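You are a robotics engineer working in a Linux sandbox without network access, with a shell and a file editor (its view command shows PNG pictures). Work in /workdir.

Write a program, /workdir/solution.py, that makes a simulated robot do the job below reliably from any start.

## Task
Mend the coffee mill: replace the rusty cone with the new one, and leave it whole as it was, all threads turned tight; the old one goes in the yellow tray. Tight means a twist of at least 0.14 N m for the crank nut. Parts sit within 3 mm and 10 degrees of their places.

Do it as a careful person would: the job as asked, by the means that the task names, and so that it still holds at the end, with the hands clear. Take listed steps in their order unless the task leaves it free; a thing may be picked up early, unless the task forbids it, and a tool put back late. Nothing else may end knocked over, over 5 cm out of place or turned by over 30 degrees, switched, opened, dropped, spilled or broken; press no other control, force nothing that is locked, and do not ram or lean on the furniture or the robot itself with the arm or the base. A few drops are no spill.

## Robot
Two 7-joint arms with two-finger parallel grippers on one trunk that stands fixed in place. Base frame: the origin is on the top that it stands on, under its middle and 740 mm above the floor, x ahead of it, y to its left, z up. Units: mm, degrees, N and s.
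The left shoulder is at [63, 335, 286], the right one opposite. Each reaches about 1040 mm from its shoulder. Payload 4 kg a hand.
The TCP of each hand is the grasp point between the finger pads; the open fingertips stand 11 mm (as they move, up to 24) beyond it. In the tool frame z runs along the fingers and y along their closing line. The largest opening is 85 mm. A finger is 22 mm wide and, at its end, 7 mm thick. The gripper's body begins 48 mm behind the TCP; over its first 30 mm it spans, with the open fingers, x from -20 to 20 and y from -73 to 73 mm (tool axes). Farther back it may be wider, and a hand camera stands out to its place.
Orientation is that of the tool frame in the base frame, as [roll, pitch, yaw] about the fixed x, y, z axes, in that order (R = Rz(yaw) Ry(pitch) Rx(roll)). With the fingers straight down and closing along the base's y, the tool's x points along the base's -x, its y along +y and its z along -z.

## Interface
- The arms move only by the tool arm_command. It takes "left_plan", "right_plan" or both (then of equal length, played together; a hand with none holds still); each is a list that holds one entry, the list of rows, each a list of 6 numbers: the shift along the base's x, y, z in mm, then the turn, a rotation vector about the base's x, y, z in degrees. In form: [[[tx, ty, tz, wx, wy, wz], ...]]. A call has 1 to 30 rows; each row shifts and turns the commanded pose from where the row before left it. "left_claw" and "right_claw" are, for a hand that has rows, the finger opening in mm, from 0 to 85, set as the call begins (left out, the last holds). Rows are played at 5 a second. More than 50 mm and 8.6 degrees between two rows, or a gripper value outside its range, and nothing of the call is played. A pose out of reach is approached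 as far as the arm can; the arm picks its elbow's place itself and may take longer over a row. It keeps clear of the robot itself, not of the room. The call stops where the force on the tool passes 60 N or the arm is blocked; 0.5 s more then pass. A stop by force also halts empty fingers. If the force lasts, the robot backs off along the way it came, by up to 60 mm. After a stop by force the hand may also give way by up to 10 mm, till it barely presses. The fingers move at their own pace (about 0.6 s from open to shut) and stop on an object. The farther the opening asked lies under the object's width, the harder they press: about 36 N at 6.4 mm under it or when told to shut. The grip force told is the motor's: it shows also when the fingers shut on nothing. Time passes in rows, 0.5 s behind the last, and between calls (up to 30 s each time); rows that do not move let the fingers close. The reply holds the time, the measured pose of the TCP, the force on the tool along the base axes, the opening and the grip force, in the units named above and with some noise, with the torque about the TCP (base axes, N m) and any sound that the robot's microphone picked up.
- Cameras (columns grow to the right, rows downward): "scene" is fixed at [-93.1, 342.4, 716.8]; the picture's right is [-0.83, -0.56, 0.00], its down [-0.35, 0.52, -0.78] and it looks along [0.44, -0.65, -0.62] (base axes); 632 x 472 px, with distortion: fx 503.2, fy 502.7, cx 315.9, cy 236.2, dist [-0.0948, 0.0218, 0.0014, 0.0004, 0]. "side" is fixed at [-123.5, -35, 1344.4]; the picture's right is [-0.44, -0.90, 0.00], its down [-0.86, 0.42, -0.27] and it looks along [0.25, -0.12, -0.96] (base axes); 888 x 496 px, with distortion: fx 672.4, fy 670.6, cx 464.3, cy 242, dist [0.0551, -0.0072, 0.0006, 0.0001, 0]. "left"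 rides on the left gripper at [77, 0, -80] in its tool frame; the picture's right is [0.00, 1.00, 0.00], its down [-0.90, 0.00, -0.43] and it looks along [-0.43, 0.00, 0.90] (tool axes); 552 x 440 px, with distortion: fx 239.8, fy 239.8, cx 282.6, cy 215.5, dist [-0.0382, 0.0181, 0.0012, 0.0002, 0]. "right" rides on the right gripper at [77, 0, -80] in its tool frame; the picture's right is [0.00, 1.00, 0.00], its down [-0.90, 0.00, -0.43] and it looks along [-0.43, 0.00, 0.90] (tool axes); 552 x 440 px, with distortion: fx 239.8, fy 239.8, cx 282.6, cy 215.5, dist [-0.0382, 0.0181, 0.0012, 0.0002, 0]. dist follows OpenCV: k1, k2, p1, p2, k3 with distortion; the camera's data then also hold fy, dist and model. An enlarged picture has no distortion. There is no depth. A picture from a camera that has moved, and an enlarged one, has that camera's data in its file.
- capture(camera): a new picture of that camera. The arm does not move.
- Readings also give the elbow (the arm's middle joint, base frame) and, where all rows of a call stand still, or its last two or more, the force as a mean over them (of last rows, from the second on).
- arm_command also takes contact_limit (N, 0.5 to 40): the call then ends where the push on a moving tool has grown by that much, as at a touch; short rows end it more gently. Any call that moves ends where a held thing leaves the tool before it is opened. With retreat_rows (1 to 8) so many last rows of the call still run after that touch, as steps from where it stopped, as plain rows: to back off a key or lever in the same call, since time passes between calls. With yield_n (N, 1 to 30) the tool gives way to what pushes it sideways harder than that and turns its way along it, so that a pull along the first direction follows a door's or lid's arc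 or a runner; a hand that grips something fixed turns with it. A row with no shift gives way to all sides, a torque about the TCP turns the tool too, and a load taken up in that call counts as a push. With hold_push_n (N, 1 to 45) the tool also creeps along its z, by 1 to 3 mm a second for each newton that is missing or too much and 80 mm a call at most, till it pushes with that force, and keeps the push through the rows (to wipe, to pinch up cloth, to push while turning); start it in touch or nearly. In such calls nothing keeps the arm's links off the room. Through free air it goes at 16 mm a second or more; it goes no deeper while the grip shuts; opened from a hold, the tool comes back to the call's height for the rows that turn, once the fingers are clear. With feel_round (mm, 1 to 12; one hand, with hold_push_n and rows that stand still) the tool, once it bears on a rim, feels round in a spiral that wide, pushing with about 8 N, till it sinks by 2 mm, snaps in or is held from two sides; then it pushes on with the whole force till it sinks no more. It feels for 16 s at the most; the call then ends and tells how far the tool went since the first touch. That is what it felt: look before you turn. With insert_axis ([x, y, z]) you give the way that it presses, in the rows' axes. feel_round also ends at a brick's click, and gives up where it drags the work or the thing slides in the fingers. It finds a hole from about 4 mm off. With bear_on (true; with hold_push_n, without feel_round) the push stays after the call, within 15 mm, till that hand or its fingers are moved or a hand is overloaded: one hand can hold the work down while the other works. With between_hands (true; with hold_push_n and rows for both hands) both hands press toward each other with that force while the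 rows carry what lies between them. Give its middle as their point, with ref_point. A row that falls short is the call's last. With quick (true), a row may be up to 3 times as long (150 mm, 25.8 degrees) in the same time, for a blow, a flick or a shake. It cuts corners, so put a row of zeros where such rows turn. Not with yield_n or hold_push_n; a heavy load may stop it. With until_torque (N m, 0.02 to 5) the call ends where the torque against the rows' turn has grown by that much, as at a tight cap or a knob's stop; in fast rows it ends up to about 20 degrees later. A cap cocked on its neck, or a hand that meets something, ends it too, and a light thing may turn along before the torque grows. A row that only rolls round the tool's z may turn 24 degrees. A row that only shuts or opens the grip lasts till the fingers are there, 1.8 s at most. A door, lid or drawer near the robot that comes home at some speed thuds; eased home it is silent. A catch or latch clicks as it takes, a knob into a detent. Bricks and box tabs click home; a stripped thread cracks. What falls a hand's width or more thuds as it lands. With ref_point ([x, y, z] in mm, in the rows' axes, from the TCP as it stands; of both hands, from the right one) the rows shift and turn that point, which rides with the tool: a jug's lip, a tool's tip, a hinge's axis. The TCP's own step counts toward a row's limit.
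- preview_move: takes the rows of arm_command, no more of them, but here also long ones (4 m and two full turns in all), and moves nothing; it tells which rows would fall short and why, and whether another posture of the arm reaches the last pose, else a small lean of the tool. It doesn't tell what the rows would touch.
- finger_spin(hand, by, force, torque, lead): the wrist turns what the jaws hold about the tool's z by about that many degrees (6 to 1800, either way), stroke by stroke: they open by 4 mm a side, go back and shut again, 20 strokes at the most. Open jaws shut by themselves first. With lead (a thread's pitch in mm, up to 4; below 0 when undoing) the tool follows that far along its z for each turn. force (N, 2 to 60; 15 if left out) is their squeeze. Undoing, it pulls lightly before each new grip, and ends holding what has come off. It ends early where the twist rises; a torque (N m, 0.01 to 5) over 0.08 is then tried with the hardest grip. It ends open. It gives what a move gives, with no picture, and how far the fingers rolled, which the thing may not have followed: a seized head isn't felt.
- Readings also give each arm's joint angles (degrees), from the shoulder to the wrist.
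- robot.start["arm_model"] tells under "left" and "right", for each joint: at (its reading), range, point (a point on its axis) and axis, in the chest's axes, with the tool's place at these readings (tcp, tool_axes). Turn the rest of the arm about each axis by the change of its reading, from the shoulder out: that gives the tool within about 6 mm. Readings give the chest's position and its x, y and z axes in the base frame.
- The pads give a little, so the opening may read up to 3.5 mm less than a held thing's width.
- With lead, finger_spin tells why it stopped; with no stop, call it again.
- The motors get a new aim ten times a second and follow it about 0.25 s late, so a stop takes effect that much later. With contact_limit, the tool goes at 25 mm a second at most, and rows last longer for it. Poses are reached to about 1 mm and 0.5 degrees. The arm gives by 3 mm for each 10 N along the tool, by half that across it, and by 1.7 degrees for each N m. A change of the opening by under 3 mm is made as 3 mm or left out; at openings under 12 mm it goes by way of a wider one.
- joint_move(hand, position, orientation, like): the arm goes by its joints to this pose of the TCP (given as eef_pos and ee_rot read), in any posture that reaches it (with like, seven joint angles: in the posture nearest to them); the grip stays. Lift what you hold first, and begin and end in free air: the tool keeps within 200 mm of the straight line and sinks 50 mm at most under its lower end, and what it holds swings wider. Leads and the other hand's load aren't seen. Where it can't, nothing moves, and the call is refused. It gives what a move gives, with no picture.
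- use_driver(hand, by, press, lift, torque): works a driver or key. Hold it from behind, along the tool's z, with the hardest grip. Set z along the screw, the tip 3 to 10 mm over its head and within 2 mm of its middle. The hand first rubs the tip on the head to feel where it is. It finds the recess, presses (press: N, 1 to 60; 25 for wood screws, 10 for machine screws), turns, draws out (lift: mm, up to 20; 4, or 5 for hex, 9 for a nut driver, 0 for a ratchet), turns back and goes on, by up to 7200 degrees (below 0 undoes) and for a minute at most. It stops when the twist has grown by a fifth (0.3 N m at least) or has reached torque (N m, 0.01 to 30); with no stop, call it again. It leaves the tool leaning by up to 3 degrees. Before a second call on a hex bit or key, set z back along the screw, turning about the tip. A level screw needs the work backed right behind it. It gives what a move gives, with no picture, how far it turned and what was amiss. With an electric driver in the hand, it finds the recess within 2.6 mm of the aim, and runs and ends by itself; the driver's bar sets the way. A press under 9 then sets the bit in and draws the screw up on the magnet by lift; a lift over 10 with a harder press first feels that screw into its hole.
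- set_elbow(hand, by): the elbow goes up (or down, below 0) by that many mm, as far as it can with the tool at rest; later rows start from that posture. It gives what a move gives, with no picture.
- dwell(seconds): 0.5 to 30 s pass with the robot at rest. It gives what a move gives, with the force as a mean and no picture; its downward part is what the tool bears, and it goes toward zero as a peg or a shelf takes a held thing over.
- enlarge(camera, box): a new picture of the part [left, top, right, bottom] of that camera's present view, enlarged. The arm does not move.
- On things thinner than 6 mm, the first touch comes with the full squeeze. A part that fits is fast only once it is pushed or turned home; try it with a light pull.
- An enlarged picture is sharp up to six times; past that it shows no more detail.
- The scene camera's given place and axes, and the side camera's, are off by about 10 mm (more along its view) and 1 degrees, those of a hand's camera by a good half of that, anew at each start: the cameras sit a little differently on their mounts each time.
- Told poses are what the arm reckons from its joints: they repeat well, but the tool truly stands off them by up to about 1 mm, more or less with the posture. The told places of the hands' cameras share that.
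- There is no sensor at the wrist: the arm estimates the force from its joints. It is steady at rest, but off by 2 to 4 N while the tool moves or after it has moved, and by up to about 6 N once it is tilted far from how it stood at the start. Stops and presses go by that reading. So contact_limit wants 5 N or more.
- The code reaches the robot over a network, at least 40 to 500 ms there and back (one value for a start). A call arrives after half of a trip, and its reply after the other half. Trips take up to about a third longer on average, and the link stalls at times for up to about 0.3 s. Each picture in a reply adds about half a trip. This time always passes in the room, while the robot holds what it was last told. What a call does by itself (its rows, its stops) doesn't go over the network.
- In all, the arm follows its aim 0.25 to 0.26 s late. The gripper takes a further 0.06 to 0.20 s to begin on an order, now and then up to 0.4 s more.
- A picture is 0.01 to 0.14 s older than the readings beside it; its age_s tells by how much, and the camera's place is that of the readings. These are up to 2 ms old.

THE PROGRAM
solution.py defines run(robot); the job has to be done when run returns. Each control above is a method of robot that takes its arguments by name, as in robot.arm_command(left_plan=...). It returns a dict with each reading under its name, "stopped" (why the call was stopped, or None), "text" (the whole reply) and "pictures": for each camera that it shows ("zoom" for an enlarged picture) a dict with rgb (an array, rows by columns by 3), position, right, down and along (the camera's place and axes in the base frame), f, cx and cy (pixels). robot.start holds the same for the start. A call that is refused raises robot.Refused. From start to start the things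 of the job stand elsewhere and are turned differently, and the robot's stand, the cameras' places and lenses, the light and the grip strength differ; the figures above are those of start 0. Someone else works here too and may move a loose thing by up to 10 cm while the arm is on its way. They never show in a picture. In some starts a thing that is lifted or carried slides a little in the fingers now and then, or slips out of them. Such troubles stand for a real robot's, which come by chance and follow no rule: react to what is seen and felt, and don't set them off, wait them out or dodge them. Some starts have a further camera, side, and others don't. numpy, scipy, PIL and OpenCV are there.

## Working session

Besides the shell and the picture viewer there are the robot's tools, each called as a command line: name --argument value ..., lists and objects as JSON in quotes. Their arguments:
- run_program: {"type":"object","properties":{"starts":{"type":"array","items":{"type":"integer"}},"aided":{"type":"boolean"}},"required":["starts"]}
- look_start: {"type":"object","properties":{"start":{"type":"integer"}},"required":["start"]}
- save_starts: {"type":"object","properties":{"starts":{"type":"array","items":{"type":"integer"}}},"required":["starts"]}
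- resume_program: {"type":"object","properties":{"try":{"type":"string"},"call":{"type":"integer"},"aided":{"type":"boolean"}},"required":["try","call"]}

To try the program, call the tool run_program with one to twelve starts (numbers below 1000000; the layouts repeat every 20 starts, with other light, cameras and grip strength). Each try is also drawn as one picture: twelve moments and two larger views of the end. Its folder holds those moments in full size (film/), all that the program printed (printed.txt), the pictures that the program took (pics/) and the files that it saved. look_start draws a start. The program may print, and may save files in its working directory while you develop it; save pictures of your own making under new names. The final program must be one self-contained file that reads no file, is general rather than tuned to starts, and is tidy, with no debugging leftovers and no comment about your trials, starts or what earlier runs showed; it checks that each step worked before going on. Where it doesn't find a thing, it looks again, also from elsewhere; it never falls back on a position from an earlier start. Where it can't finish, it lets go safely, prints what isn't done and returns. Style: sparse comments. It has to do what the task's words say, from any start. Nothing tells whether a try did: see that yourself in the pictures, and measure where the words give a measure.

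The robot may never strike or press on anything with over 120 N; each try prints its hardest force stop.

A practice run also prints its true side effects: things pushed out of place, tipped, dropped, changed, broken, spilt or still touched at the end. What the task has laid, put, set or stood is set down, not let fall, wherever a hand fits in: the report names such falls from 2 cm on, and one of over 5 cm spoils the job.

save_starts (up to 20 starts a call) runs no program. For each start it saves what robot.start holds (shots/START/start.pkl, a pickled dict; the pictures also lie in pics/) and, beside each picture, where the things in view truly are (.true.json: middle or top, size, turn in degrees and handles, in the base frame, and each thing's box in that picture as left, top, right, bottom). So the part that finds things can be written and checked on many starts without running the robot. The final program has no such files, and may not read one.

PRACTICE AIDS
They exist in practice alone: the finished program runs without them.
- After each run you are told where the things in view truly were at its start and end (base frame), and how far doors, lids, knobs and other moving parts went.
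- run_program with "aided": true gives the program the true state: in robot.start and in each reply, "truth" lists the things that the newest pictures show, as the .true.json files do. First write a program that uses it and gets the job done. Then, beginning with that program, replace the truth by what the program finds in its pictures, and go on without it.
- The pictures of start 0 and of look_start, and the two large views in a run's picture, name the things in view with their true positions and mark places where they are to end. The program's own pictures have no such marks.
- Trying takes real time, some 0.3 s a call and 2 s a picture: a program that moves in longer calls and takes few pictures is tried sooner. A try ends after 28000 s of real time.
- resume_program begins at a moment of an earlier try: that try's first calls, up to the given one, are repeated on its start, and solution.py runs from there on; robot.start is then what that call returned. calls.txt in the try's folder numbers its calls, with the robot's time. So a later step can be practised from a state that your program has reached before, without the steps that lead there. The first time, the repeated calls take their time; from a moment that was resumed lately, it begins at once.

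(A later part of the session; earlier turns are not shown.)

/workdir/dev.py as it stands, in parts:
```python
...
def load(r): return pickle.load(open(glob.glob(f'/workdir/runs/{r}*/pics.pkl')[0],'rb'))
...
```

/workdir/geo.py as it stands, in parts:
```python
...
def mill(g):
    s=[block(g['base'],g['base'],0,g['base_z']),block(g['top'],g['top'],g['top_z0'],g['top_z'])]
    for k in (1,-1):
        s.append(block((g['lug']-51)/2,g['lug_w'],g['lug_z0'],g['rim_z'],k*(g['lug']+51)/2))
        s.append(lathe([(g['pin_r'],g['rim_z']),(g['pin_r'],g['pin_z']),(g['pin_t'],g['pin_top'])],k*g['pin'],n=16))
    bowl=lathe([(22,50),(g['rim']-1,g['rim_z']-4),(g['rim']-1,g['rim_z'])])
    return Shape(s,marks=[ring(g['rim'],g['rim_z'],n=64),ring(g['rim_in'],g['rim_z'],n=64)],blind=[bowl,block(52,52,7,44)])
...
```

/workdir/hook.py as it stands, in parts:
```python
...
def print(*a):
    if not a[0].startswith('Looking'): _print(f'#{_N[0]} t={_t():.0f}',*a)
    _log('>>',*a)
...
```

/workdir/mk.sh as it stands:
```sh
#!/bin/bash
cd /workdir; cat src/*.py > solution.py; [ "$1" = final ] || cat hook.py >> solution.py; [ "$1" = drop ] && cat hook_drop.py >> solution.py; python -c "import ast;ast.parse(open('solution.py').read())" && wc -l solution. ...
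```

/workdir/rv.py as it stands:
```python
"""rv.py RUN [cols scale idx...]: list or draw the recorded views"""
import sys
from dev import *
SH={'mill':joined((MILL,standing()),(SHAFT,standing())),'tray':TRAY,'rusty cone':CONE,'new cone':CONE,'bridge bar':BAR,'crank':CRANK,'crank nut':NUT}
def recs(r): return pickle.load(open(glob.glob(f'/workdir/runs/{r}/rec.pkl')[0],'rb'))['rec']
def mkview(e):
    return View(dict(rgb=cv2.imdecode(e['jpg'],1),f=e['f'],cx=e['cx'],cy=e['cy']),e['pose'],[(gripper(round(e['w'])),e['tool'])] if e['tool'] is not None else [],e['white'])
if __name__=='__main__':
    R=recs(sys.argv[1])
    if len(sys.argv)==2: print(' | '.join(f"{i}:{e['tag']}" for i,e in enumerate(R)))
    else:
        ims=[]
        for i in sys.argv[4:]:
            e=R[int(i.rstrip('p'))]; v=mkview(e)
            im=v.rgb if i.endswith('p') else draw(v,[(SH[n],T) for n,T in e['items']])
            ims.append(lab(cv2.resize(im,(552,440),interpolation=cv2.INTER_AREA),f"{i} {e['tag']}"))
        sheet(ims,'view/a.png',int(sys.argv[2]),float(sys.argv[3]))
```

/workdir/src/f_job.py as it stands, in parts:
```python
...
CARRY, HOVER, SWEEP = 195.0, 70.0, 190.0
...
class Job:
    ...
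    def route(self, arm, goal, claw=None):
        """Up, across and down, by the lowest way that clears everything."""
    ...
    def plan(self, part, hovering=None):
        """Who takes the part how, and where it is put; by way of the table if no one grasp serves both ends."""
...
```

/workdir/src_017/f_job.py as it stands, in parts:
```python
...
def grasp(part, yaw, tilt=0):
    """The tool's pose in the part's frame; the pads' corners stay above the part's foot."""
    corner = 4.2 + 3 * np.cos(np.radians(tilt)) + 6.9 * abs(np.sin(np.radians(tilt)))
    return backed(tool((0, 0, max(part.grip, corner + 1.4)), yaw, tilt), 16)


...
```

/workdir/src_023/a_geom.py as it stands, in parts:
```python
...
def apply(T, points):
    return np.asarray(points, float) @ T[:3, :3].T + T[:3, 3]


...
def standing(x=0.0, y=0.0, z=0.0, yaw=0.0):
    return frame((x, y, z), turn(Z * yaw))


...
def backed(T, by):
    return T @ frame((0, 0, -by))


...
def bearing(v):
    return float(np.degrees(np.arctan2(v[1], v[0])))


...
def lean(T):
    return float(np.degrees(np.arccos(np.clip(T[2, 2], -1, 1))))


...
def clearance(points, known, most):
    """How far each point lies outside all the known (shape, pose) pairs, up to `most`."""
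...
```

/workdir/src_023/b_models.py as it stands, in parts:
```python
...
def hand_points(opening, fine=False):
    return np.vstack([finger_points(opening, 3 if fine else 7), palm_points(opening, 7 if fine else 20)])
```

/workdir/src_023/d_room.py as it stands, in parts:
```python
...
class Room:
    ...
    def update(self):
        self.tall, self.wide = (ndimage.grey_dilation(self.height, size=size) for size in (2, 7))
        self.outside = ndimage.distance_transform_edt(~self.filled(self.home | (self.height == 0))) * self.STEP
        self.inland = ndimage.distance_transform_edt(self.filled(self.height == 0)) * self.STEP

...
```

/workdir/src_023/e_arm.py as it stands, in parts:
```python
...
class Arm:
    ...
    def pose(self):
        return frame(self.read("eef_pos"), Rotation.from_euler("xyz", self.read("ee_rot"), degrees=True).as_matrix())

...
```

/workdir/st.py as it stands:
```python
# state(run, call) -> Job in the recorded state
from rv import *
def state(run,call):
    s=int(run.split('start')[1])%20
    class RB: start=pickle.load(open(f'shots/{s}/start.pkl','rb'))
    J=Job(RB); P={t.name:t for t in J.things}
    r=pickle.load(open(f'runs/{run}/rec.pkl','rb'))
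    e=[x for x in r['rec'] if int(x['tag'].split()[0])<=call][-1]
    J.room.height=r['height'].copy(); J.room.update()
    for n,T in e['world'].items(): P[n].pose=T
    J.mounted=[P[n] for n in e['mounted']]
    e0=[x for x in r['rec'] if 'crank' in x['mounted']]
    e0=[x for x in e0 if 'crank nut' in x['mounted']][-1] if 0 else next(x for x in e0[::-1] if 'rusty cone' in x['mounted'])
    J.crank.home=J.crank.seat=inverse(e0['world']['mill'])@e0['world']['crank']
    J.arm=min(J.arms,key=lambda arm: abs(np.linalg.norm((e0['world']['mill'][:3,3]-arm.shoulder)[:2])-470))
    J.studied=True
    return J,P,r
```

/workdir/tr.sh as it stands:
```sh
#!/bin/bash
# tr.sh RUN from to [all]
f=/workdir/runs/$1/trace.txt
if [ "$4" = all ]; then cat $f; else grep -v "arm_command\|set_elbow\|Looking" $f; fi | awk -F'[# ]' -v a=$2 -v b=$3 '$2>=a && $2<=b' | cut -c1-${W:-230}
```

run_program --starts '[60,61,62,63,64,65,66,67,68,69,70,71]'

```text
start 60: the program ran to its end; ended at 731 s after 416 calls; force stops 0; side effects: none; picture: runs/024_start60/film.png
truly, at the start (base frame, mm): coffee mill middle [214.0, -219.0, 63.0], turned -64.0 degrees; new cone middle [251.0, 8.0, 17.0], turned 30.0 degrees; bridge bar middle [214.0, -219.0, 93.0], turned -63.0 degrees; mill crank middle [178.0, -237.0, 121.0], turned -153.0 degrees; crank nut middle [214.0, -219.0, 125.0], turned -64.0 degrees; rusty cone middle [214.0, -219.0, 67.0], turned -64.0 degrees; scrap top [242.0, -406.0, 4.0], turned -107.0 degrees; fondue lid middle [447.0, 42.0, 15.0], turned -90.0 degrees; leaflet middle [491.0, -301.0, 133.0], turned -107.0 degrees; splash guard middle [572.0, 12.0, 12.0], turned -90.0 degrees; white fondue fork middle [462.0, 199.0, 15.0], turned 0.0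 degrees; yellow fondue fork middle [426.0, 199.0, 15.0], turned 0.0 degrees; blue fondue fork middle [498.0, 199.0, 15.0], turned 0.0 degrees; yellow tray middle [242.0, -406.0, 11.0], turned -107.0 degrees; green fondue fork middle [534.0, 199.0, 15.0], turned 0.0 degrees; fork rest middle [482.0, 192.0, 6.0], turned -90.0 degrees
truly, at the end (base frame, mm): coffee mill middle [214.0, -219.0, 63.0], turned -64.0 degrees; new cone middle [213.0, -219.0, 67.0], turned 145.0 degrees; bridge bar middle [213.0, -219.0, 93.0], turned -63.0 degrees; mill crank middle [178.0, -236.0, 121.0], turned -154.0 degrees; crank nut middle [214.0, -219.0, 125.0], turned -70.0 degrees; rusty cone middle [243.0, -406.0, 21.0], turned -122.0 degrees; scrap top [242.0, -406.0, 4.0], turned -107.0 degrees; yellow tray middle [242.0, -406.0, 11.0], turned -107.0 degrees; leaflet middle [491.0, -301.0, 133.0], turned -107.0 degrees
Trouble: the new cone stopped 4 mm short of its seat.
The nut stands at 114.9 mm and has borne 0.35 N m.
The mill is mended.

start 61: the program ran to its end; ended at 840 s after 456 calls; force stops 0; side effects: none; picture: runs/024_start61/film.png
truly, at the start (base frame, mm): coffee mill middle [187.0, 28.0, 63.0], turned -80.0 degrees; new cone middle [265.0, 142.0, 17.0], turned -106.0 degrees; bridge bar middle [187.0, 28.0, 93.0], turned -80.0 degrees; mill crank middle [147.0, 21.0, 121.0], turned -170.0 degrees; crank nut middle [187.0, 28.0, 125.0], turned -80.0 degrees; rusty cone middle [187.0, 28.0, 67.0], turned -80.0 degrees; scrap top [264.0, -216.0, 4.0], turned -125.0 degrees; leaflet middle [494.0, -172.0, 133.0], turned -99.0 degrees; fondue lid middle [497.0, 242.0, 15.0], turned -90.0 degrees; yellow fondue fork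 middle [476.0, 399.0, 15.0], turned 0.0 degrees; white fondue fork middle [512.0, 399.0, 15.0], turned 0.0 degrees; blue fondue fork middle [548.0, 399.0, 15.0], turned 0.0 degrees; yellow tray middle [264.0, -216.0, 11.0], turned -125.0 degrees; splash guard middle [622.0, 212.0, 12.0], turned -90.0 degrees; fork rest middle [532.0, 392.0, 6.0], turned -90.0 degrees; green fondue fork middle [584.0, 399.0, 15.0], turned 0.0 degrees
truly, at the end (base frame, mm): coffee mill middle [187.0, 28.0, 63.0], turned -80.0 degrees; new cone middle [187.0, 28.0, 67.0], turned -118.0 degrees; bridge bar middle [187.0, 28.0, 93.0], turned -80.0 degrees; mill crank middle [148.0, 23.0, 121.0], turned -173.0 degrees; crank nut middle [187.0, 28.0, 125.0], turned -112.0 degrees; rusty cone middle [264.0, -217.0, 21.0], turned -12.0 degrees; scrap top [264.0, -216.0, 4.0], turned -125.0 degrees; yellow tray middle [264.0, -216.0, 11.0], turned -125.0 degrees; leaflet middle [494.0, -172.0, 133.0], turned -99.0 degrees
Trouble: the new cone was not where it had been.
Looking for the new cone.
The nut stands at 115.2 mm and has borne 0.35 N m.
The mill is mended.

start 62: the program ran to its end; ended at 941 s after 502 calls; force stops 0; side effects: none; picture: runs/024_start62/film.png
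truly, at the start (base frame, mm): coffee mill middle [133.0, -117.0, 63.0], turned -89.0 degrees; new cone middle [38.0, 156.0, 17.0], turned -170.0 degrees; bridge bar middle [133.0, -117.0, 93.0], turned -89.0 degrees; mill crank middle [93.0, -118.0, 121.0], turned -179.0 degrees; crank nut middle [133.0, -117.0, 125.0], turned -89.0 degrees; rusty cone middle [133.0, -117.0, 67.0], turned -89.0 degrees; scrap top [297.0, -26.0, 4.0], turned -56.0 degrees; leaflet middle [473.0, 154.0, 133.0], turned -63.0 degrees; yellow tray middle [297.0, -26.0, 11.0], turned -56.0 degrees
truly, at the end (base frame, mm): coffee mill middle [133.0, -117.0, 63.0], turned -89.0 degrees; new cone middle [134.0, -118.0, 67.0], turned 109.0 degrees; bridge bar middle [133.0, -117.0, 93.0], turned -89.0 degrees; mill crank middle [93.0, -118.0, 121.0], turned 180.0 degrees; crank nut middle [133.0, -117.0, 125.0], turned -144.0 degrees; rusty cone middle [297.0, -27.0, 21.0], turned 25.0 degrees; scrap top [297.0, -26.0, 4.0], turned -56.0 degrees; yellow tray middle [297.0, -26.0, 11.0], turned -56.0 degrees; leaflet middle [473.0, 154.0, 133.0], turned -63.0 degrees
Trouble: the new cone slipped out of the fingers.
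Looking for the new cone.
Looking for the new cone.
Trouble: the crank was not where it had been.
Looking for the crank.
The nut stands at 115.1 mm and has borne 0.35 N m.
The mill is mended.

start 63: the program ran to its end; ended at 829 s after 450 calls; force stops 0; side effects: none; picture: runs/024_start63/film.png
truly, at the start (base frame, mm): coffee mill middle [263.0, 25.0, 63.0], turned -63.0 degrees; new cone middle [111.0, 118.0, 17.0], turned -72.0 degrees; bridge bar middle [263.0, 25.0, 93.0], turned -63.0 degrees; mill crank middle [227.0, 7.0, 121.0], turned -153.0 degrees; crank nut middle [263.0, 25.0, 125.0], turned -63.0 degrees; rusty cone middle [263.0, 25.0, 67.0], turned -63.0 degrees; scrap top [438.0, -78.0, 4.0], turned -41.0 degrees; leaflet middle [534.0, 143.0, 133.0], turned -65.0 degrees; yellow tray middle [438.0, -78.0, 11.0], turned -41.0 degrees; fondue lid middle [251.0, 381.0, 15.0], turned -45.0 degrees
truly, at the end (base frame, mm): coffee mill middle [263.0, 25.0, 63.0], turned -64.0 degrees; new cone middle [263.0, 24.0, 67.0], turned -107.0 degrees; bridge bar middle [263.0, 25.0, 93.0], turned -63.0 degrees; mill crank middle [226.0, 9.0, 121.0], turned -157.0 degrees; crank nut middle [263.0, 25.0, 125.0], turned -132.0 degrees; rusty cone middle [438.0, -78.0, 21.0], turned -139.0 degrees; scrap top [438.0, -78.0, 4.0], turned -41.0 degrees; yellow tray middle [438.0, -78.0, 11.0], turned -41.0 degrees; leaflet middle [534.0, 143.0, 133.0], turned -65.0 degrees
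Trouble: the crank has shifted in the fingers.
Trouble: the bridge bar was not where it had been.
Looking for the bridge bar.
The nut stands at 114.7 mm and has borne 0.35 N m.
The mill is mended.

start 64: the program ran to its end; ended at 661 s after 375 calls; force stops 0; side effects: none; picture: runs/024_start64/film.png
truly, at the start (base frame, mm): coffee mill middle [195.0, -64.0, 63.0], turned -100.0 degrees; new cone middle [319.0, -182.0, 17.0], turned 114.0 degrees; bridge bar middle [195.0, -64.0, 93.0], turned -100.0 degrees; mill crank middle [155.0, -57.0, 121.0], turned 171.0 degrees; crank nut middle [195.0, -64.0, 125.0], turned -100.0 degrees; rusty cone middle [195.0, -64.0, 67.0], turned -100.0 degrees; scrap top [229.0, -207.0, 4.0], turned -89.0 degrees; leaflet middle [526.0, -197.0, 133.0], turned -110.0 degrees; fondue lid middle [497.0, 142.0, 15.0], turned -90.0 degrees; splash guard middle [622.0, 112.0, 12.0], turned -90.0 degrees
truly, at the end (base frame, mm): coffee mill middle [194.0, -64.0, 63.0], turned -99.0 degrees; new cone middle [195.0, -64.0, 67.0], turned 102.0 degrees; bridge bar middle [194.0, -63.0, 93.0], turned -100.0 degrees; mill crank middle [155.0, -57.0, 121.0], turned 170.0 degrees; crank nut middle [194.0, -64.0, 125.0], turned -104.0 degrees; rusty cone middle [230.0, -207.0, 21.0], turned -127.0 degrees; scrap top [229.0, -207.0, 4.0], turned -89.0 degrees; yellow tray middle [229.0, -207.0, 11.0], turned -89.0 degrees; leaflet middle [526.0, -197.0, 133.0], turned -110.0 degrees
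The nut stands at 115.0 mm and has borne 0.35 N m.
The mill is mended.

start 65: the program ran to its end; ended at 690 s after 396 calls; force stops 0; side effects: none; picture: runs/024_start65/film.png
truly, at the start (base frame, mm): coffee mill middle [181.0, -24.0, 63.0], turned -87.0 degrees; new cone middle [304.0, 174.0, 17.0], turned 15.0 degrees; bridge bar middle [181.0, -24.0, 93.0], turned -87.0 degrees; mill crank middle [141.0, -26.0, 121.0], turned -177.0 degrees; crank nut middle [181.0, -24.0, 125.0], turned -87.0 degrees; rusty cone middle [181.0, -24.0, 67.0], turned -87.0 degrees; scrap top [203.0, -238.0, 4.0], turned -117.0 degrees; leaflet middle [465.0, -158.0, 133.0], turned -105.0 degrees; fondue lid middle [447.0, 192.0, 15.0], turned -90.0 degrees; splash guard middle [572.0, 162.0, 12.0], turned -90.0 degrees; white fondue fork middle [462.0, 349.0, 15.0], turned 0.0 degrees; yellow fondue fork middle [426.0, 349.0, 15.0], turned 0.0 degrees; blue fondue fork middle [498.0, 349.0, 15.0], turned 0.0 degrees; green fondue fork middle [534.0, 349.0, 15.0], turned 0.0 degrees; yellow tray middle [203.0, -238.0, 11.0], turned -117.0 degrees; fork rest middle [482.0, 342.0, 6.0], turned -90.0 degrees
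truly, at the end (base frame, mm): coffee mill middle [181.0, -24.0, 63.0], turned -87.0 degrees; new cone middle [181.0, -24.0, 67.0], turned -4.0 degrees; bridge bar middle [181.0, -23.0, 93.0], turned -87.0 degrees; mill crank middle [142.0, -26.0, 121.0], turned -178.0 degrees; crank nut middle [181.0, -24.0, 125.0], turned 42.0 degrees; rusty cone middle [203.0, -238.0, 21.0], turned -111.0 degrees; scrap top [203.0, -238.0, 4.0], turned -117.0 degrees; yellow tray middle [203.0, -238.0, 11.0], turned -117.0 degrees; leaflet middle [465.0, -158.0, 133.0], turned -105.0 degrees
The nut stands at 115.2 mm and has borne 0.35 N m.
The mill is mended.

start 66: the program ran to its end; ended at 795 s after 411 calls; force stops 0; side effects: none; picture: runs/024_start66/film.png
truly, at the start (base frame, mm): coffee mill middle [158.0, -118.0, 63.0], turned -122.0 degrees; new cone middle [289.0, -61.0, 17.0], turned 124.0 degrees; bridge bar middle [158.0, -118.0, 93.0], turned -122.0 degrees; mill crank middle [124.0, -97.0, 121.0], turned 149.0 degrees; crank nut middle [158.0, -118.0, 125.0], turned -122.0 degrees; rusty cone middle [158.0, -118.0, 67.0], turned -122.0 degrees; scrap top [218.0, -373.0, 4.0], turned -103.0 degrees; splash guard middle [572.0, 12.0, 12.0], turned -90.0 degrees; leaflet middle [487.0, -315.0, 133.0], turned -107.0 degrees; fondue lid middle [447.0, 42.0, 15.0], turned -90.0 degrees; green fondue fork middle [534.0, 199.0, 15.0], turned 0.0 degrees; fondue pot middle [652.0, 147.0, 28.0], turned -90.0 degrees; blue fondue fork middle [498.0, 199.0, 15.0], turned 0.0 degrees; white fondue fork middle [462.0, 199.0, 15.0], turned 0.0 degrees; yellow tray middle [218.0, -373.0, 11.0], turned -103.0 degrees; yellow fondue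 fork middle [426.0, 199.0, 15.0], turned 0.0 degrees
truly, at the end (base frame, mm): coffee mill middle [158.0, -118.0, 63.0], turned -122.0 degrees; new cone middle [158.0, -118.0, 67.0], turned 84.0 degrees; bridge bar middle [158.0, -119.0, 93.0], turned -122.0 degrees; mill crank middle [124.0, -97.0, 121.0], turned 147.0 degrees; crank nut middle [158.0, -118.0, 125.0], turned -92.0 degrees; rusty cone middle [219.0, -374.0, 21.0], turned -126.0 degrees; scrap top [218.0, -373.0, 4.0], turned -103.0 degrees; yellow tray middle [218.0, -373.0, 11.0], turned -103.0 degrees; leaflet middle [487.0, -315.0, 133.0], turned -107.0 degrees
The nut stands at 114.9 mm and has borne 0.35 N m.
The mill is mended.

start 67: the program ran to its end; ended at 620 s after 350 calls; force stops 13, the hardest at 74 N; side effects: none; picture: runs/024_start67/film.png
truly, at the start (base frame, mm): coffee mill middle [182.0, 110.0, 63.0], turned -10.0 degrees; new cone middle [42.0, 216.0, 17.0], turned 123.0 degrees; bridge bar middle [182.0, 110.0, 93.0], turned -10.0 degrees; mill crank middle [175.0, 70.0, 121.0], turned -100.0 degrees; crank nut middle [182.0, 110.0, 125.0], turned -10.0 degrees; rusty cone middle [182.0, 110.0, 67.0], turned -10.0 degrees; scrap top [355.0, -19.0, 4.0], turned -46.0 degrees; leaflet middle [438.0, 238.0, 133.0], turned -60.0 degrees; yellow tray middle [355.0, -19.0, 11.0], turned -46.0 degrees; splash guard middle [290.0, 519.0, 12.0], turned -45.0 degrees; fondue lid middle [180.0, 452.0, 15.0], turned -45.0 degrees
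truly, at the end (base frame, mm): coffee mill middle [106.0, 149.0, 63.0], turned 20.0 degrees; new cone middle [42.0, 216.0, 17.0], turned 123.0 degrees; bridge bar middle [183.0, -30.0, 9.0], turned 0.0 degrees; mill crank middle [442.0, -150.0, 19.0], turned -180.0 degrees; crank nut middle [481.0, -71.0, 10.0], turned 0.0 degrees; rusty cone middle [356.0, -18.0, 21.0], turned -84.0 degrees; scrap top [355.0, -19.0, 4.0], turned -46.0 degrees; fondue lid middle [180.0, 452.0, 15.0], turned -45.0 degrees; leaflet middle [438.0, 238.0, 133.0], turned -60.0 degrees; yellow fondue fork middle [55.0, 548.0, 15.0], turned 45.0 degrees; yellow tray middle [355.0, -19.0, 11.0], turned -46.0 degrees; white fondue fork middle [80.0, 574.0, 15.0], turned 45.0 degrees
Trouble: the right arm stopped: stopped in row 23 (right hand): the force on the tool passed its limit at 60 N (the readings are from after the stop); the commanded pose is now the measured one.
Trouble: the right arm stopped: stopped in row 3 (right hand): the force on the tool passed its limit at 60 N (the readings are from after the stop); the commanded pose is now the measured one.
Trouble: the right arm stopped: stopped in row 4 (right hand): the force on the tool passed its limit at 60 N (the readings are from after the stop); the commanded pose is now the measured one.
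Trouble: the right arm stopped: stopped in row 1 (right hand): the force on the tool passed its limit at 66 N (the readings are from after the stop); the commanded pose is now the measured one.
Trouble: the right arm stopped: stopped in row 1 (right hand): the force on the tool passed its limit at 74 N (the readings are from after the stop); the commanded pose is now the measured one.
Trouble: the right arm stopped: stopped in row 1 (right hand): the force on the tool passed its limit at 64 N (the readings are from after the stop); the commanded pose is now the measured one.
Trouble: the right arm stopped: stopped in row 1 (right hand): the force on the tool passed its limit at 68 N (the readings are from after the stop); the commanded pose is now the measured one.
Trouble: the right arm stopped: stopped in row 1 (right hand): the force on the tool passed its limit at 63 N (the readings are from after the stop); the commanded pose is now the measured one.
Trouble: the right arm stopped: stopped in row 1 (right hand): the force on the tool passed its limit at 64 N (the readings are from after the stop); the commanded pose is now the measured one.
Trouble: the right arm stopped: stopped in row 1 (right hand): the force on the tool passed its limit at 62 N (the readings are from after the stop); the commanded pose is now the measured one.
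Trouble: the fingers met something on the way to the new cone.
Trouble: the fingers met something on the way to the new cone.
Trouble: the right arm stopped: stopped in row 1 (right hand): the force on the tool passed its limit at 61 N (the readings are from after the stop); the commanded pose is now the measured one.
Stopping, as too much went wrong. Not done: fit the new cone, fit the bridge bar, fit the crank, fit the crank nut, tighten the nut.

start 68: the program ran to its end; ended at 830 s after 401 calls; force stops 0; side effects: none; picture: runs/024_start68/film.png
truly, at the start (base frame, mm): coffee mill middle [158.0, -54.0, 63.0], turned -105.0 degrees; new cone middle [290.0, 0.0, 17.0], turned -104.0 degrees; bridge bar middle [158.0, -54.0, 93.0], turned -105.0 degrees; mill crank middle [119.0, -44.0, 121.0], turned 166.0 degrees; crank nut middle [158.0, -54.0, 125.0], turned -105.0 degrees; rusty cone middle [158.0, -54.0, 67.0], turned -105.0 degrees; scrap top [309.0, -286.0, 4.0], turned -92.0 degrees; leaflet middle [543.0, -193.0, 133.0], turned -105.0 degrees; yellow tray middle [309.0, -286.0, 11.0], turned -92.0 degrees; fondue lid middle [497.0, 142.0, 15.0], turned -90.0 degrees; splash guard middle [622.0, 112.0, 12.0], turned -90.0 degrees; yellow fondue fork middle [476.0, 299.0, 15.0], turned 0.0 degrees; white fondue fork middle [512.0, 299.0, 15.0], turned 0.0 degrees; blue fondue fork middle [548.0, 299.0, 15.0], turned 0.0 degrees
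truly, at the end (base frame, mm): coffee mill middle [158.0, -54.0, 63.0], turned -105.0 degrees; new cone middle [158.0, -54.0, 67.0], turned -23.0 degrees; bridge bar middle [158.0, -54.0, 93.0], turned -105.0 degrees; mill crank middle [120.0, -45.0, 121.0], turned 165.0 degrees; crank nut middle [158.0, -54.0, 125.0], turned -108.0 degrees; rusty cone middle [311.0, -287.0, 21.0], turned 171.0 degrees; scrap top [309.0, -286.0, 4.0], turned -92.0 degrees; yellow tray middle [309.0, -286.0, 11.0], turned -92.0 degrees; leaflet middle [543.0, -193.0, 133.0], turned -105.0 degrees
The nut stands at 115.0 mm and has borne 0.35 N m.
The mill is mended.

start 69: the program ran to its end; ended at 969 s after 442 calls; force stops 0; side effects: none; picture: runs/024_start69/film.png
truly, at the start (base frame, mm): coffee mill middle [169.0, -51.0, 63.0], turned -113.0 degrees; new cone middle [489.0, 55.0, 17.0], turned -119.0 degrees; bridge bar middle [169.0, -51.0, 93.0], turned -113.0 degrees; mill crank middle [132.0, -35.0, 121.0], turned 157.0 degrees; crank nut middle [169.0, -51.0, 125.0], turned -113.0 degrees; rusty cone middle [169.0, -51.0, 67.0], turned -113.0 degrees; scrap top [210.0, -226.0, 4.0], turned -98.0 degrees; leaflet middle [508.0, -226.0, 133.0], turned -105.0 degrees; fondue lid middle [497.0, 192.0, 15.0], turned -90.0 degrees; splash guard middle [622.0, 162.0, 12.0], turned -90.0 degrees; yellow tray middle [210.0, -226.0, 11.0], turned -98.0 degrees; yellow fondue fork middle [476.0, 349.0, 15.0], turned 0.0 degrees; white fondue fork middle [512.0, 349.0, 15.0], turned 0.0 degrees; blue fondue fork middle [548.0, 349.0, 15.0], turned 0.0 degrees
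truly, at the end (base frame, mm): coffee mill middle [169.0, -51.0, 63.0], turned -113.0 degrees; new cone middle [169.0, -51.0, 67.0], turned -151.0 degrees; bridge bar middle [169.0, -51.0, 93.0], turned -113.0 degrees; mill crank middle [132.0, -35.0, 121.0], turned 156.0 degrees; crank nut middle [169.0, -51.0, 125.0], turned -137.0 degrees; rusty cone middle [210.0, -227.0, 21.0], turned -107.0 degrees; scrap top [210.0, -226.0, 4.0], turned -98.0 degrees; yellow tray middle [210.0, -226.0, 11.0], turned -98.0 degrees; leaflet middle [508.0, -226.0, 133.0], turned -105.0 degrees
Trouble: the new cone slipped out of the fingers.
Looking for the new cone.
The nut stands at 114.6 mm and has borne 0.35 N m.
The mill is mended.

start 70: the program ran to its end; ended at 789 s after 428 calls; force stops 0; side effects: none; picture: runs/024_start70/film.png
truly, at the start (base frame, mm): coffee mill middle [191.0, -62.0, 63.0], turned -101.0 degrees; new cone middle [271.0, 176.0, 17.0], turned -89.0 degrees; bridge bar middle [191.0, -62.0, 93.0], turned -101.0 degrees; mill crank middle [152.0, -55.0, 121.0], turned 170.0 degrees; crank nut middle [191.0, -62.0, 125.0], turned -101.0 degrees; rusty cone middle [191.0, -62.0, 67.0], turned -101.0 degrees; scrap top [193.0, -234.0, 4.0], turned -108.0 degrees; leaflet middle [457.0, -178.0, 133.0], turned -105.0 degrees; fondue lid middle [447.0, 192.0, 15.0], turned -90.0 degrees; splash guard middle [572.0, 162.0, 12.0], turned -90.0 degrees; yellow tray middle [193.0, -234.0, 11.0], turned -108.0 degrees; white fondue fork middle [462.0, 349.0, 15.0], turned 0.0 degrees; yellow fondue fork middle [426.0, 349.0, 15.0], turned 0.0 degrees; blue fondue fork middle [498.0, 349.0, 15.0], turned 0.0 degrees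; green fondue fork middle [534.0, 349.0, 15.0], turned 0.0 degrees
truly, at the end (base frame, mm): coffee mill middle [191.0, -62.0, 63.0], turned -101.0 degrees; new cone middle [191.0, -62.0, 67.0], turned 49.0 degrees; bridge bar middle [191.0, -62.0, 93.0], turned -101.0 degrees; mill crank middle [152.0, -55.0, 121.0], turned 169.0 degrees; crank nut middle [191.0, -62.0, 125.0], turned -31.0 degrees; rusty cone middle [194.0, -235.0, 21.0], turned -62.0 degrees; scrap top [193.0, -234.0, 4.0], turned -108.0 degrees; yellow tray middle [193.0, -234.0, 11.0], turned -108.0 degrees; leaflet middle [457.0, -178.0, 133.0], turned -105.0 degrees
The nut stands at 115.3 mm and has borne 0.35 N m.
The mill is mended.

start 71: the program ran to its end; ended at 754 s after 417 calls; force stops 0; side effects: none; picture: runs/024_start71/film.png
truly, at the start (base frame, mm): coffee mill middle [202.0, -183.0, 63.0], turned -129.0 degrees; new cone middle [267.0, -12.0, 17.0], turned 114.0 degrees; bridge bar middle [202.0, -183.0, 93.0], turned -129.0 degrees; mill crank middle [170.0, -158.0, 121.0], turned 141.0 degrees; crank nut middle [202.0, -183.0, 125.0], turned -129.0 degrees; rusty cone middle [202.0, -183.0, 67.0], turned -129.0 degrees; scrap top [195.0, -398.0, 4.0], turned -112.0 degrees; splash guard middle [572.0, 12.0, 12.0], turned -90.0 degrees; fondue lid middle [447.0, 42.0, 15.0], turned -90.0 degrees; green fondue fork middle [534.0, 199.0, 15.0], turned 0.0 degrees; blue fondue fork middle [498.0, 199.0, 15.0], turned 0.0 degrees; fondue pot middle [652.0, 147.0, 28.0], turned -90.0 degrees; white fondue fork middle [462.0, 199.0, 15.0], turned 0.0 degrees; yellow fondue fork middle [426.0, 199.0, 15.0], turned 0.0 degrees; fork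 rest middle [482.0, 192.0, 6.0], turned -90.0 degrees; leaflet middle [487.0, -319.0, 133.0], turned -108.0 degrees
truly, at the end (base frame, mm): coffee mill middle [201.0, -183.0, 63.0], turned -129.0 degrees; new cone middle [201.0, -183.0, 67.0], turned 117.0 degrees; bridge bar middle [201.0, -183.0, 93.0], turned -129.0 degrees; mill crank middle [171.0, -158.0, 121.0], turned 140.0 degrees; crank nut middle [201.0, -183.0, 125.0], turned -19.0 degrees; rusty cone middle [195.0, -399.0, 21.0], turned 62.0 degrees; scrap top [195.0, -398.0, 4.0], turned -112.0 degrees; yellow tray middle [195.0, -398.0, 11.0], turned -112.0 degrees; leaflet middle [487.0, -319.0, 133.0], turned -108.0 degrees
The nut stands at 115.4 mm and has borne 0.35 N m.
The mill is mended.
```

View /workdir/runs/024_start67/film.png

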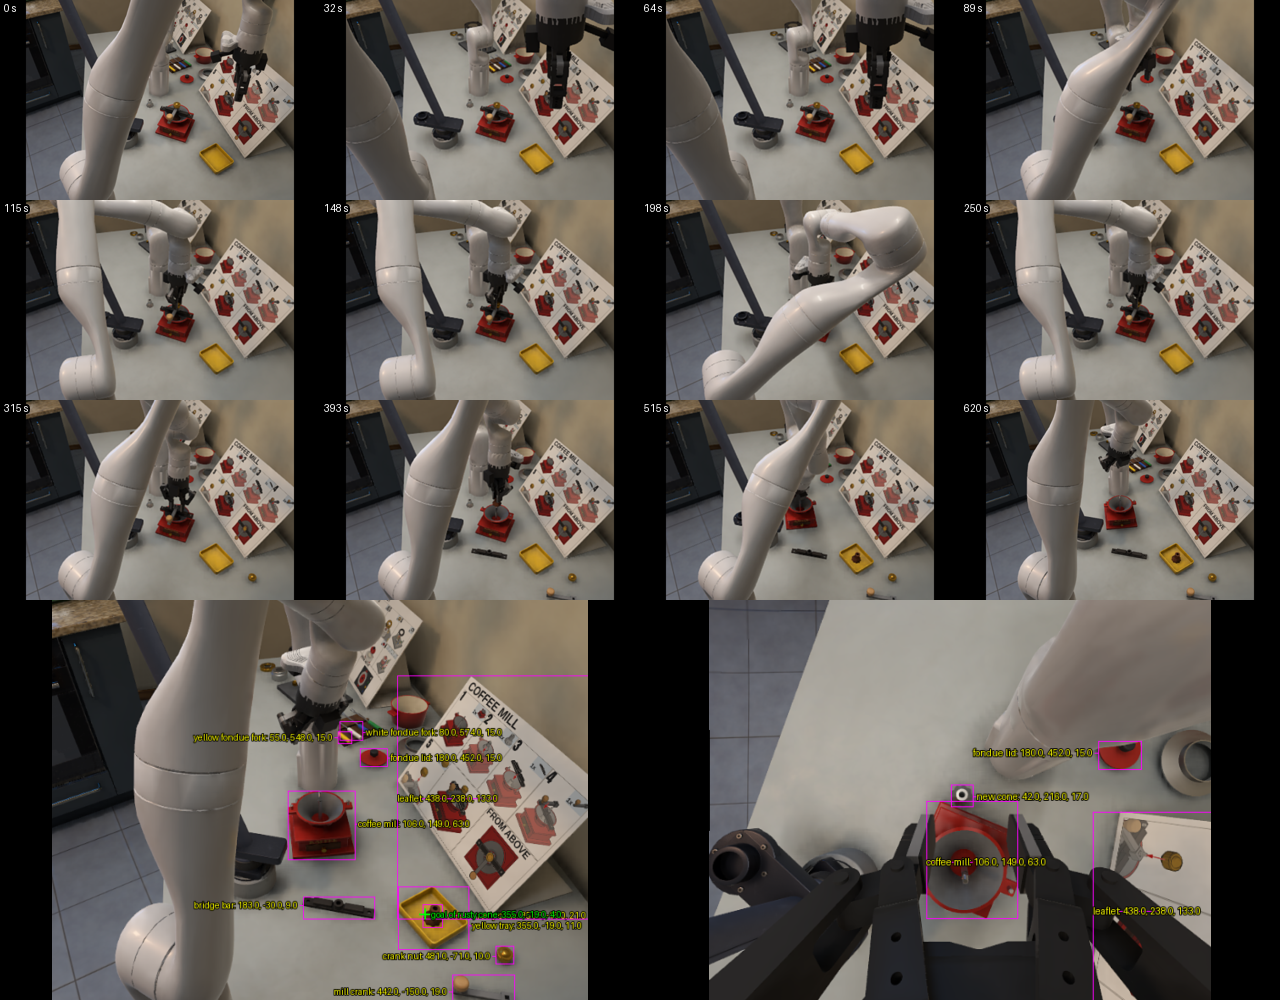

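```bash
cd /workdir; ls runs/024_start67 runs/024_start67/film; ls runs/024_start67/pics | wc -l; sed -n '235,262p' runs/024_start67/calls.txt | cut -c1-260
```

```text
runs/024_start67:
calls.txt
film
film.png
pics
printed.txt
solution.py

runs/024_start67/film:
00_0s.png
01_32s.png
02_64s.png
03_89s.png
04_115s.png
05_148s.png
06_198s.png
07_250s.png
08_315s.png
09_393s.png
10_515s.png
11_620s.png
168
235 407.2 s arm_command
236 407.6 s enlarge
237 412.2 s preview_move
238 417.6 s arm_command
239 421.2 s preview_move
240 422.6 s arm_command
241 426.1 s preview_move
242 427.9 s arm_command
243 431.2 s preview_move
244 432.4 s arm_command
245 435.8 s set_elbow
246 436.2 s enlarge
247 440.5 s arm_command
248 441.8 s arm_command
249 443.1 s arm_command
250 444.2 s arm_command
251 444.6 s enlarge
252 446.1 s arm_command
253 447.2 s arm_command
254 448.4 s arm_command
255 452.5 s preview_move
256 455.2 s arm_command
257 455.6 s enlarge
258 460.0 s arm_command
259 461.4 s arm_command
260 462.5 s arm_command
261 463.8 s arm_command
262 467.7 s preview_move
```

```bash
cd /workdir; cp solution.py sol_024.py; ./mk.sh; ls runs/024_start67/pics | tail -32 | tr '\n' ' '; sed -n '262,300p' runs/024_start67/calls.txt | tr '\n' ';'
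```

```text
2087 solution.py
297_zoom.json 297_zoom.png 305_zoom.json 305_zoom.png 310_zoom.json 310_zoom.png 315_zoom.json 315_zoom.png 321_zoom.json 321_zoom.png 327_zoom.json 327_zoom.png 333_zoom.json 333_zoom.png 338_zoom.json 338_zoom.png 345_zoom.json 345_zoom.png 351_zoom.json 351_zoom.png 357_zoom.json 357_zoom.png 362_zoom.json 362_zoom.png 371_zoom.json 371_zoom.png 376_zoom.json 376_zoom.png 384_zoom.json 384_zoom.png 390_zoom.json 390_zoom.png 262 467.7 s preview_move;263 470.2 s arm_command;264 470.6 s enlarge;265 474.8 s arm_command;266 476.1 s arm_command;267 477.7 s arm_command;268 478.8 s arm_command;269 479.1 s enlarge;270 480.6 s arm_command;271 481.8 s arm_command;272 485.7 s preview_move;273 488.1 s arm_command;274 488.6 s enlarge;275 493.2 s arm_command;276 494.6 s arm_command;277 496.2 s arm_command;278 497.3 s arm_command;279 497.7 s enlarge;280 499.1 s arm_command;281 500.2 s arm_command;282 501.4 s arm_command;283 505.2 s preview_move;284 507.8 s arm_command;285 508.2 s enlarge;286 512.5 s arm_command;287 513.8 s arm_command;288 514.9 s arm_command;289 516.0 s arm_command;290 516.4 s enlarge;291 517.8 s arm_command;292 519.2 s arm_command;293 522.8 s preview_move;294 525.2 s arm_command;295 525.7 s enlarge;296 529.6 s arm_command;297 530.9 s arm_command;298 532.0 s arm_command;299 533.4 s arm_command;300 536.9 s preview_move;
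```

run_program --starts '[67]' --aided true

```text
start 67: the program ran to its end; ended at 556 s after 316 calls; force stops 13, the hardest at 70 N; side effects: none; picture: runs/025_start67/film.png
truly, at the start (base frame, mm): coffee mill middle [182.0, 110.0, 63.0], turned -10.0 degrees; new cone middle [42.0, 216.0, 17.0], turned 123.0 degrees; bridge bar middle [182.0, 110.0, 93.0], turned -10.0 degrees; mill crank middle [175.0, 70.0, 121.0], turned -100.0 degrees; crank nut middle [182.0, 110.0, 125.0], turned -10.0 degrees; rusty cone middle [182.0, 110.0, 67.0], turned -10.0 degrees; scrap top [355.0, -19.0, 4.0], turned -46.0 degrees; leaflet middle [438.0, 238.0, 133.0], turned -60.0 degrees; yellow tray middle [355.0, -19.0, 11.0], turned -46.0 degrees; splash guard middle [290.0, 519.0, 12.0], turned -45.0 degrees; fondue lid middle [180.0, 452.0, 15.0], turned -45.0 degrees
truly, at the end (base frame, mm): coffee mill middle [117.0, 144.0, 63.0], turned 14.0 degrees; new cone middle [42.0, 216.0, 17.0], turned 123.0 degrees; bridge bar middle [182.0, -31.0, 9.0], turned 0.0 degrees; mill crank middle [441.0, -151.0, 19.0], turned -180.0 degrees; crank nut middle [480.0, -70.0, 10.0], turned -139.0 degrees; rusty cone middle [356.0, -18.0, 21.0], turned -84.0 degrees; scrap top [355.0, -19.0, 4.0], turned -46.0 degrees; fondue lid middle [180.0, 452.0, 15.0], turned -45.0 degrees; leaflet middle [438.0, 238.0, 133.0], turned -60.0 degrees; yellow fondue fork middle [55.0, 548.0, 15.0], turned 45.0 degrees; yellow tray middle [355.0, -19.0, 11.0], turned -46.0 degrees; white fondue fork middle [80.0, 574.0, 15.0], turned 45.0 degrees
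eadings are from after the stop); the commanded pose is now the measured one.
#245 t=425 Trouble: the right arm stopped: stopped in row 1 (right hand): the force on the tool passed its limit at 66 N (the readings are from after the stop); the commanded pose is now the measured one.
#252 t=438 Trouble: the right arm stopped: stopped in row 1 (right hand): the force on the tool passed its limit at 67 N (the readings are from after the stop); the commanded pose is now the measured one.
#259 t=451 Trouble: the right arm stopped: stopped in row 1 (right hand): the force on the tool passed its limit at 68 N (the readings are from after the stop); the commanded pose is now the measured one.
#266 t=463 Trouble: the right arm stopped: stopped in row 1 (right hand): the force on the tool passed its limit at 64 N (the readings are from after the stop); the commanded pose is now the measured one.
#273 t=476 Trouble: the right arm stopped: stopped in row 1 (right hand): the force on the tool passed its limit at 69 N (the readings are from after the stop); the commanded pose is now the measured one.
#278 t=486 Trouble: the right arm stopped: stopped in row 2 (right hand): the force on the tool passed its limit at 60 N (the readings are from after the stop); the commanded pose is now the measured one.
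#285 t=499 Trouble: the right arm stopped: stopped in row 1 (right hand): the force on the tool passed its limit at 66 N (the readings are from after the stop); the commanded pose is now the measured one.
#292 t=512 Trouble: the right arm stopped: stopped in row 1 (right hand): the force on the tool passed its limit at 63 N (the readings are from after the stop); the commanded pose is now the measured one.
#299 t=525 Trouble: the right arm stopped: stopped in row 1 (right hand): the force on the tool passed its limit at 65 N (the readings are from after the stop); the commanded pose is now the measured one.
#306 t=538 Trouble: the right arm stopped: stopped in row 1 (right hand): the force on the tool passed its limit at 70 N (the readings are from after the stop); the commanded pose is now the measured one.
#313 t=551 Trouble: the right arm stopped: stopped in row 1 (right hand): the force on the tool passed its limit at 66 N (the readings are from after the stop); the commanded pose is now the measured one.
#313 t=551 Stopping, as too much went wrong. Not done: fit the new cone, fit the bridge bar, fit the crank, fit the crank nut, tighten the nut.
real 572 MB 352 cpu 88
```

```bash
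cd /workdir; W=250 ./tr.sh 025_start67 222 246 all | sed 's/stopped in row/STOP/; s/(the readings.*//; s/arm_command right//' ; python - <<'E'
import pickle,numpy as np
r=pickle.load(open('runs/025_start67/rec.pkl','rb'))
last=None
for x in r['rec']:
    t=x['truth'].get('coffee mill')
    if t:
        k=(tuple(t.get('centre',t.get('top'))),t['yaw'])
        if k!=last: print(x['tag'],k); last=k
E
```

```text
#222 t=375     {'right_plan': 16} [357.2, -18.7, 117.1] [-179.8, 0.1, -16.0] F [-0.8, 0.6, -1.0] M 0.03 w 16.8 el [234.0, -206.0, 648.0] q7 -70.6  []
#223 t=380 examine tray q=0.54 col=0.88 (355.0,-18.2,0.0 y134.2 l0.0) from (356.7,-19.0,-0.0 y134.0 l0.0) TRUE [355.0, -19.0, 4.0] y-46.0 tNone
#224 t=380     {'right_plan': 2} [355.8, -18.1, 81.7] [-179.8, 0.1, -15.9] F [0.3, 1.4, -0.9] M -0.07 w 16.8 el [252.0, -191.1, 632.7] q7 -72.8  []
#225 t=382 hold rusty cone ok=True q=0.48 shift [-0.21  0.03 -0.26] turn [-0.2 -0.9  0.3] (355.0,-17.8,39.1 y-76.1 l0.9) TRUE [355.0, -18.0, 55.0] y-84.0 t0
#226 t=382     {'right_plan': 1} [355.3, -17.9, 76.6] [-179.5, -0.5, -15.8] F [-0.8, 0.7, -1.7] M -0.03 w 16.8 el [252.0, -188.0, 632.1] q7 -73.6  []
#227 t=384     {'right_plan': 9, 'contact_limit': 6} [355.8, -18.2, 46.9] [-179.5, -0.5, -15.9] F [0.2, 0.2, 0.0] M 0.08 w 16.8 el [265.2, -172.0, 617.9] q7 -74.4 STOP 9 (right hand): the force on the tool changed by as muc
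#228 t=386     {'right_plan': 1, 'right_claw': 26.0} [355.7, -18.3, 46.8] [-179.6, -0.5, -15.9] F [0.1, 0.0, -0.5] M 0.08 w 26.0 el [265.2, -172.1, 617.2] q7 -74.4  []
#229 t=388     {'right_plan': 3} [354.4, -18.0, 117.7] [-179.5, -0.6, -15.9] F [-0.2, -1.2, -0.2] M -0.11 w 26.0 el [230.8, -206.9, 650.0] q7 -71.9  []
#230 t=389 examine rusty cone q=0.65 col=0.95 (355.2,-17.9,4.0 y-45.9 l0.0) from (354.9,-17.8,4.0 y-76.0 l0.0) TRUE [356.0, -18.0, 21.0] y-84.0 t0
#230 t=389 plan new cone (37.0,219.3,-0.0 y0.4 l0.0) right kind (0, 30, 0) at [ 0.   0.  16.1] w 17.5 32 picktilt 30 aside (221.4,250.6,0.0 y-20.0 l0.0) puttilt 30
#232 t=389     {'right_plan': 29, 'right_claw': 32.0} [146.3, 165.9, 113.1] [-170.4, -21.8, 102.3] F [-0.8, 1.0, 1.1] M -0.05 w 32.4 el [311.0, -169.9, 583.1] q7 4.4 STOP 22 (right hand): the force on the tool passed its li
#232 t=398 >> Trouble: the right arm stopped: STOP 22 (right hand): the force on the tool passed its limit at 60 N 
#232 t=398 plan new cone (37.0,219.3,-0.0 y0.4 l0.0) right kind (0, 30, 0) at [ 0.   0.  16.1] w 17.5 32 picktilt 30 aside (221.4,250.6,0.0 y-20.0 l0.0) puttilt 30
#234 t=398     {'right_plan': 6, 'right_claw': 32.0} [67.2, 188.6, 100.4] [180.0, -30.1, 135.5] F [-0.4, 0.6, -0.2] M 0.04 w 32.4 el [327.1, -133.0, 545.1] q7 21.7  []
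#235 t=403    set_elbow right {'by': 200} [67.7, 188.2, 100.4] [-179.9, -30.1, 135.4] F [0.3, 0.5, 0.1] M 0.02 w 32.4 el [187.9, -109.0, 620.1] q7 95.0  ['right hand out of reach, approached as far as the arm can: row 1']
#236 t=407 examine new cone q=0.56 col=0.86 (42.2,216.6,0.0 y0.3 l0.0) from (37.0,219.3,-0.0 y0.4 l0.0) TRUE [42.0, 216.0, 17.0] y123.0 t0
#236 t=407 plan new cone (42.2,216.6,0.0 y0.3 l0.0) right kind (0, 30, 0) at [ 0.   0.  16.1] w 17.5 32 picktilt 30 aside (221.4,250.6,0.0 y-20.0 l0.0) puttilt 30
#237 t=407     {'right_plan': 1, 'right_claw': 32.0} [73.0, 186.3, 101.9] [-179.9, -30.1, 135.4] F [-0.3, -0.8, -0.9] M -0.11 w 32.4 el [191.2, -110.9, 620.9] q7 95.3  []
#238 t=411     {'right_plan': 2} [61.6, 197.5, 76.2] [-179.9, -30.0, 135.5] F [-0.6, -1.4, 2.3] M -0.06 w 32.4 el [197.1, -89.2, 601.9] q7 95.8 STOP 2 (right hand): the force on the tool passed its limit at 60 N (the readin
#238 t=413 >> Trouble: the right arm stopped: STOP 2 (right hand): the force on the tool passed its limit at 60 N 
#238 t=413 plan new cone (42.2,216.6,0.0 y0.3 l0.0) right kind (0, 30, 0) at [ 0.   0.  16.1] w 17.5 32 picktilt 30 aside (221.4,250.6,0.0 y-20.0 l0.0) puttilt 30
#240 t=413     {'right_plan': 9, 'right_claw': 32.0} [73.2, 186.5, 101.0] [-179.9, -30.1, 135.4] F [0.7, -1.1, 0.5] M 0.07 w 32.4 el [192.1, -111.1, 620.0] q7 95.0  []
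#241 t=418 examine new cone q=0.56 col=0.86 (42.3,216.7,-0.0 y0.2 l0.0) from (42.2,216.6,0.0 y0.3 l0.0) TRUE [42.0, 216.0, 17.0] y123.0 t0
#241 t=418 plan new cone (42.3,216.7,-0.0 y0.2 l0.0) right kind (0, 30, 0) at [ 0.   0.  16.1] w 17.5 32 picktilt 30 aside (221.4,250.6,0.0 y-20.0 l0.0) puttilt 30
#242 t=418     {'right_plan': 1, 'right_claw': 32.0} [73.1, 186.5, 101.3] [-179.9, -30.1, 135.4] F [0.7, -1.2, 0.5] M 0.06 w 32.4 el [192.1, -111.1, 620.0] q7 95.0  []
#243 t=422     {'right_plan': 2} [62.9, 199.7, 74.9] [179.7, -29.6, 135.1] F [7.0, -11.5, 21.8] M -0.22 w 32.4 el [194.0, -87.0, 602.2] q7 94.7  []
#244 t=423     {'right_plan': 1} [63.3, 200.2, 74.6] [179.5, -29.4, 134.9] F [12.1, -19.3, 42.6] M -0.08 w 32.8 el [193.1, -87.0, 603.0] q7 94.3  []
#245 t=424     {'right_plan': 1} [62.7, 200.2, 74.8] [179.6, -28.9, 134.7] F [-0.5, -1.7, 4.1] M -0.06 w 32.4 el [189.1, -86.1, 603.9] q7 92.9 STOP 1 (right hand): the force on the tool passed its limit at 66 N (the reading
#245 t=425 >> Trouble: the right arm stopped: STOP 1 (right hand): the force on the tool passed its limit at 66 N 
#245 t=425 plan new cone (42.3,216.7,-0.0 y0.2 l0.0) right kind (0, 30, 0) at [ 0.   0.  16.1] w 17.5 32 picktilt 30 aside (221.4,250.6,0.0 y-20.0 l0.0) puttilt 30
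14 all ((182.0, 110.0, 63.0), -10.0)
236 new cone 0.56 ((118.0, 144.0, 63.0), 14.0)
```

```bash
cd /workdir; cat > /tmp/a.py <<'E'
from st import *
J,P,r=state('025_start67',230)
arm=J.arm
arm.readings.update({'right_eef_pos':[354.4,-18,117.7],'right_ee_rot':[-179.5,-.6,-15.9],'right_grip_width':26.,'right_joint angles':[0,0,0,0,0,0,-72]})
pl=J.plan(J.new); print(pl.arm.name,pl.grasp.kind)
goal=backed(J.new.pose@pl.grasp.way,HOVER)
arm.reaches=lambda p:True; arm.raise_elbow=lambda:0
moved=standing(118,144,0,bearing(J.mill.pose[:,0])+24)
def follow(path,claw):
    for i,T in enumerate(path):
        p=apply(T,hand_points(32,True))
        print(i+1,T[:3,3].round(),round(180-lean(T)),round(bearing(T[:,0])),clearance(p,[(J.mill.body,J.mill.pose)],60).min().round(),clearance(p,[(J.mill.body,moved)],60).min().round())
arm.follow=follow
J.route(arm,goal,32)
E
python /tmp/a.py | tail -18
```

```text
12 [268.  79. 118.] 11 39 8.0 33.0
13 [253.  92. 118.] 13 47 4.0 25.0
14 [238. 104. 118.] 14 55 5.0 19.0
15 [222. 115. 122.] 16 63 2.0 19.0
16 [206. 126. 111.] 17 70 3.0 8.0
17 [190. 136. 111.] 19 78 5.0 4.0
18 [174. 145. 111.] 21 86 4.0 3.0
19 [158. 154. 111.] 22 93 1.0 -1.0
20 [143. 161. 105.] 23 100 1.0 -2.0
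21 [128. 167. 104.] 25 107 7.0 -1.0
22 [115. 173. 104.] 26 113 11.0 -1.0
23 [103. 177. 103.] 27 118 16.0 -1.0
24 [ 93. 181. 103.] 28 123 20.0 -1.0
25 [ 84. 184. 102.] 29 128 22.0 1.0
26 [ 77. 186. 102.] 29 131 22.0 3.0
27 [ 72. 188. 102.] 30 133 23.0 4.0
28 [ 69. 189. 102.] 30 135 24.0 5.0
29 [ 68. 189. 102.] 30 135 25.0 6.0
```

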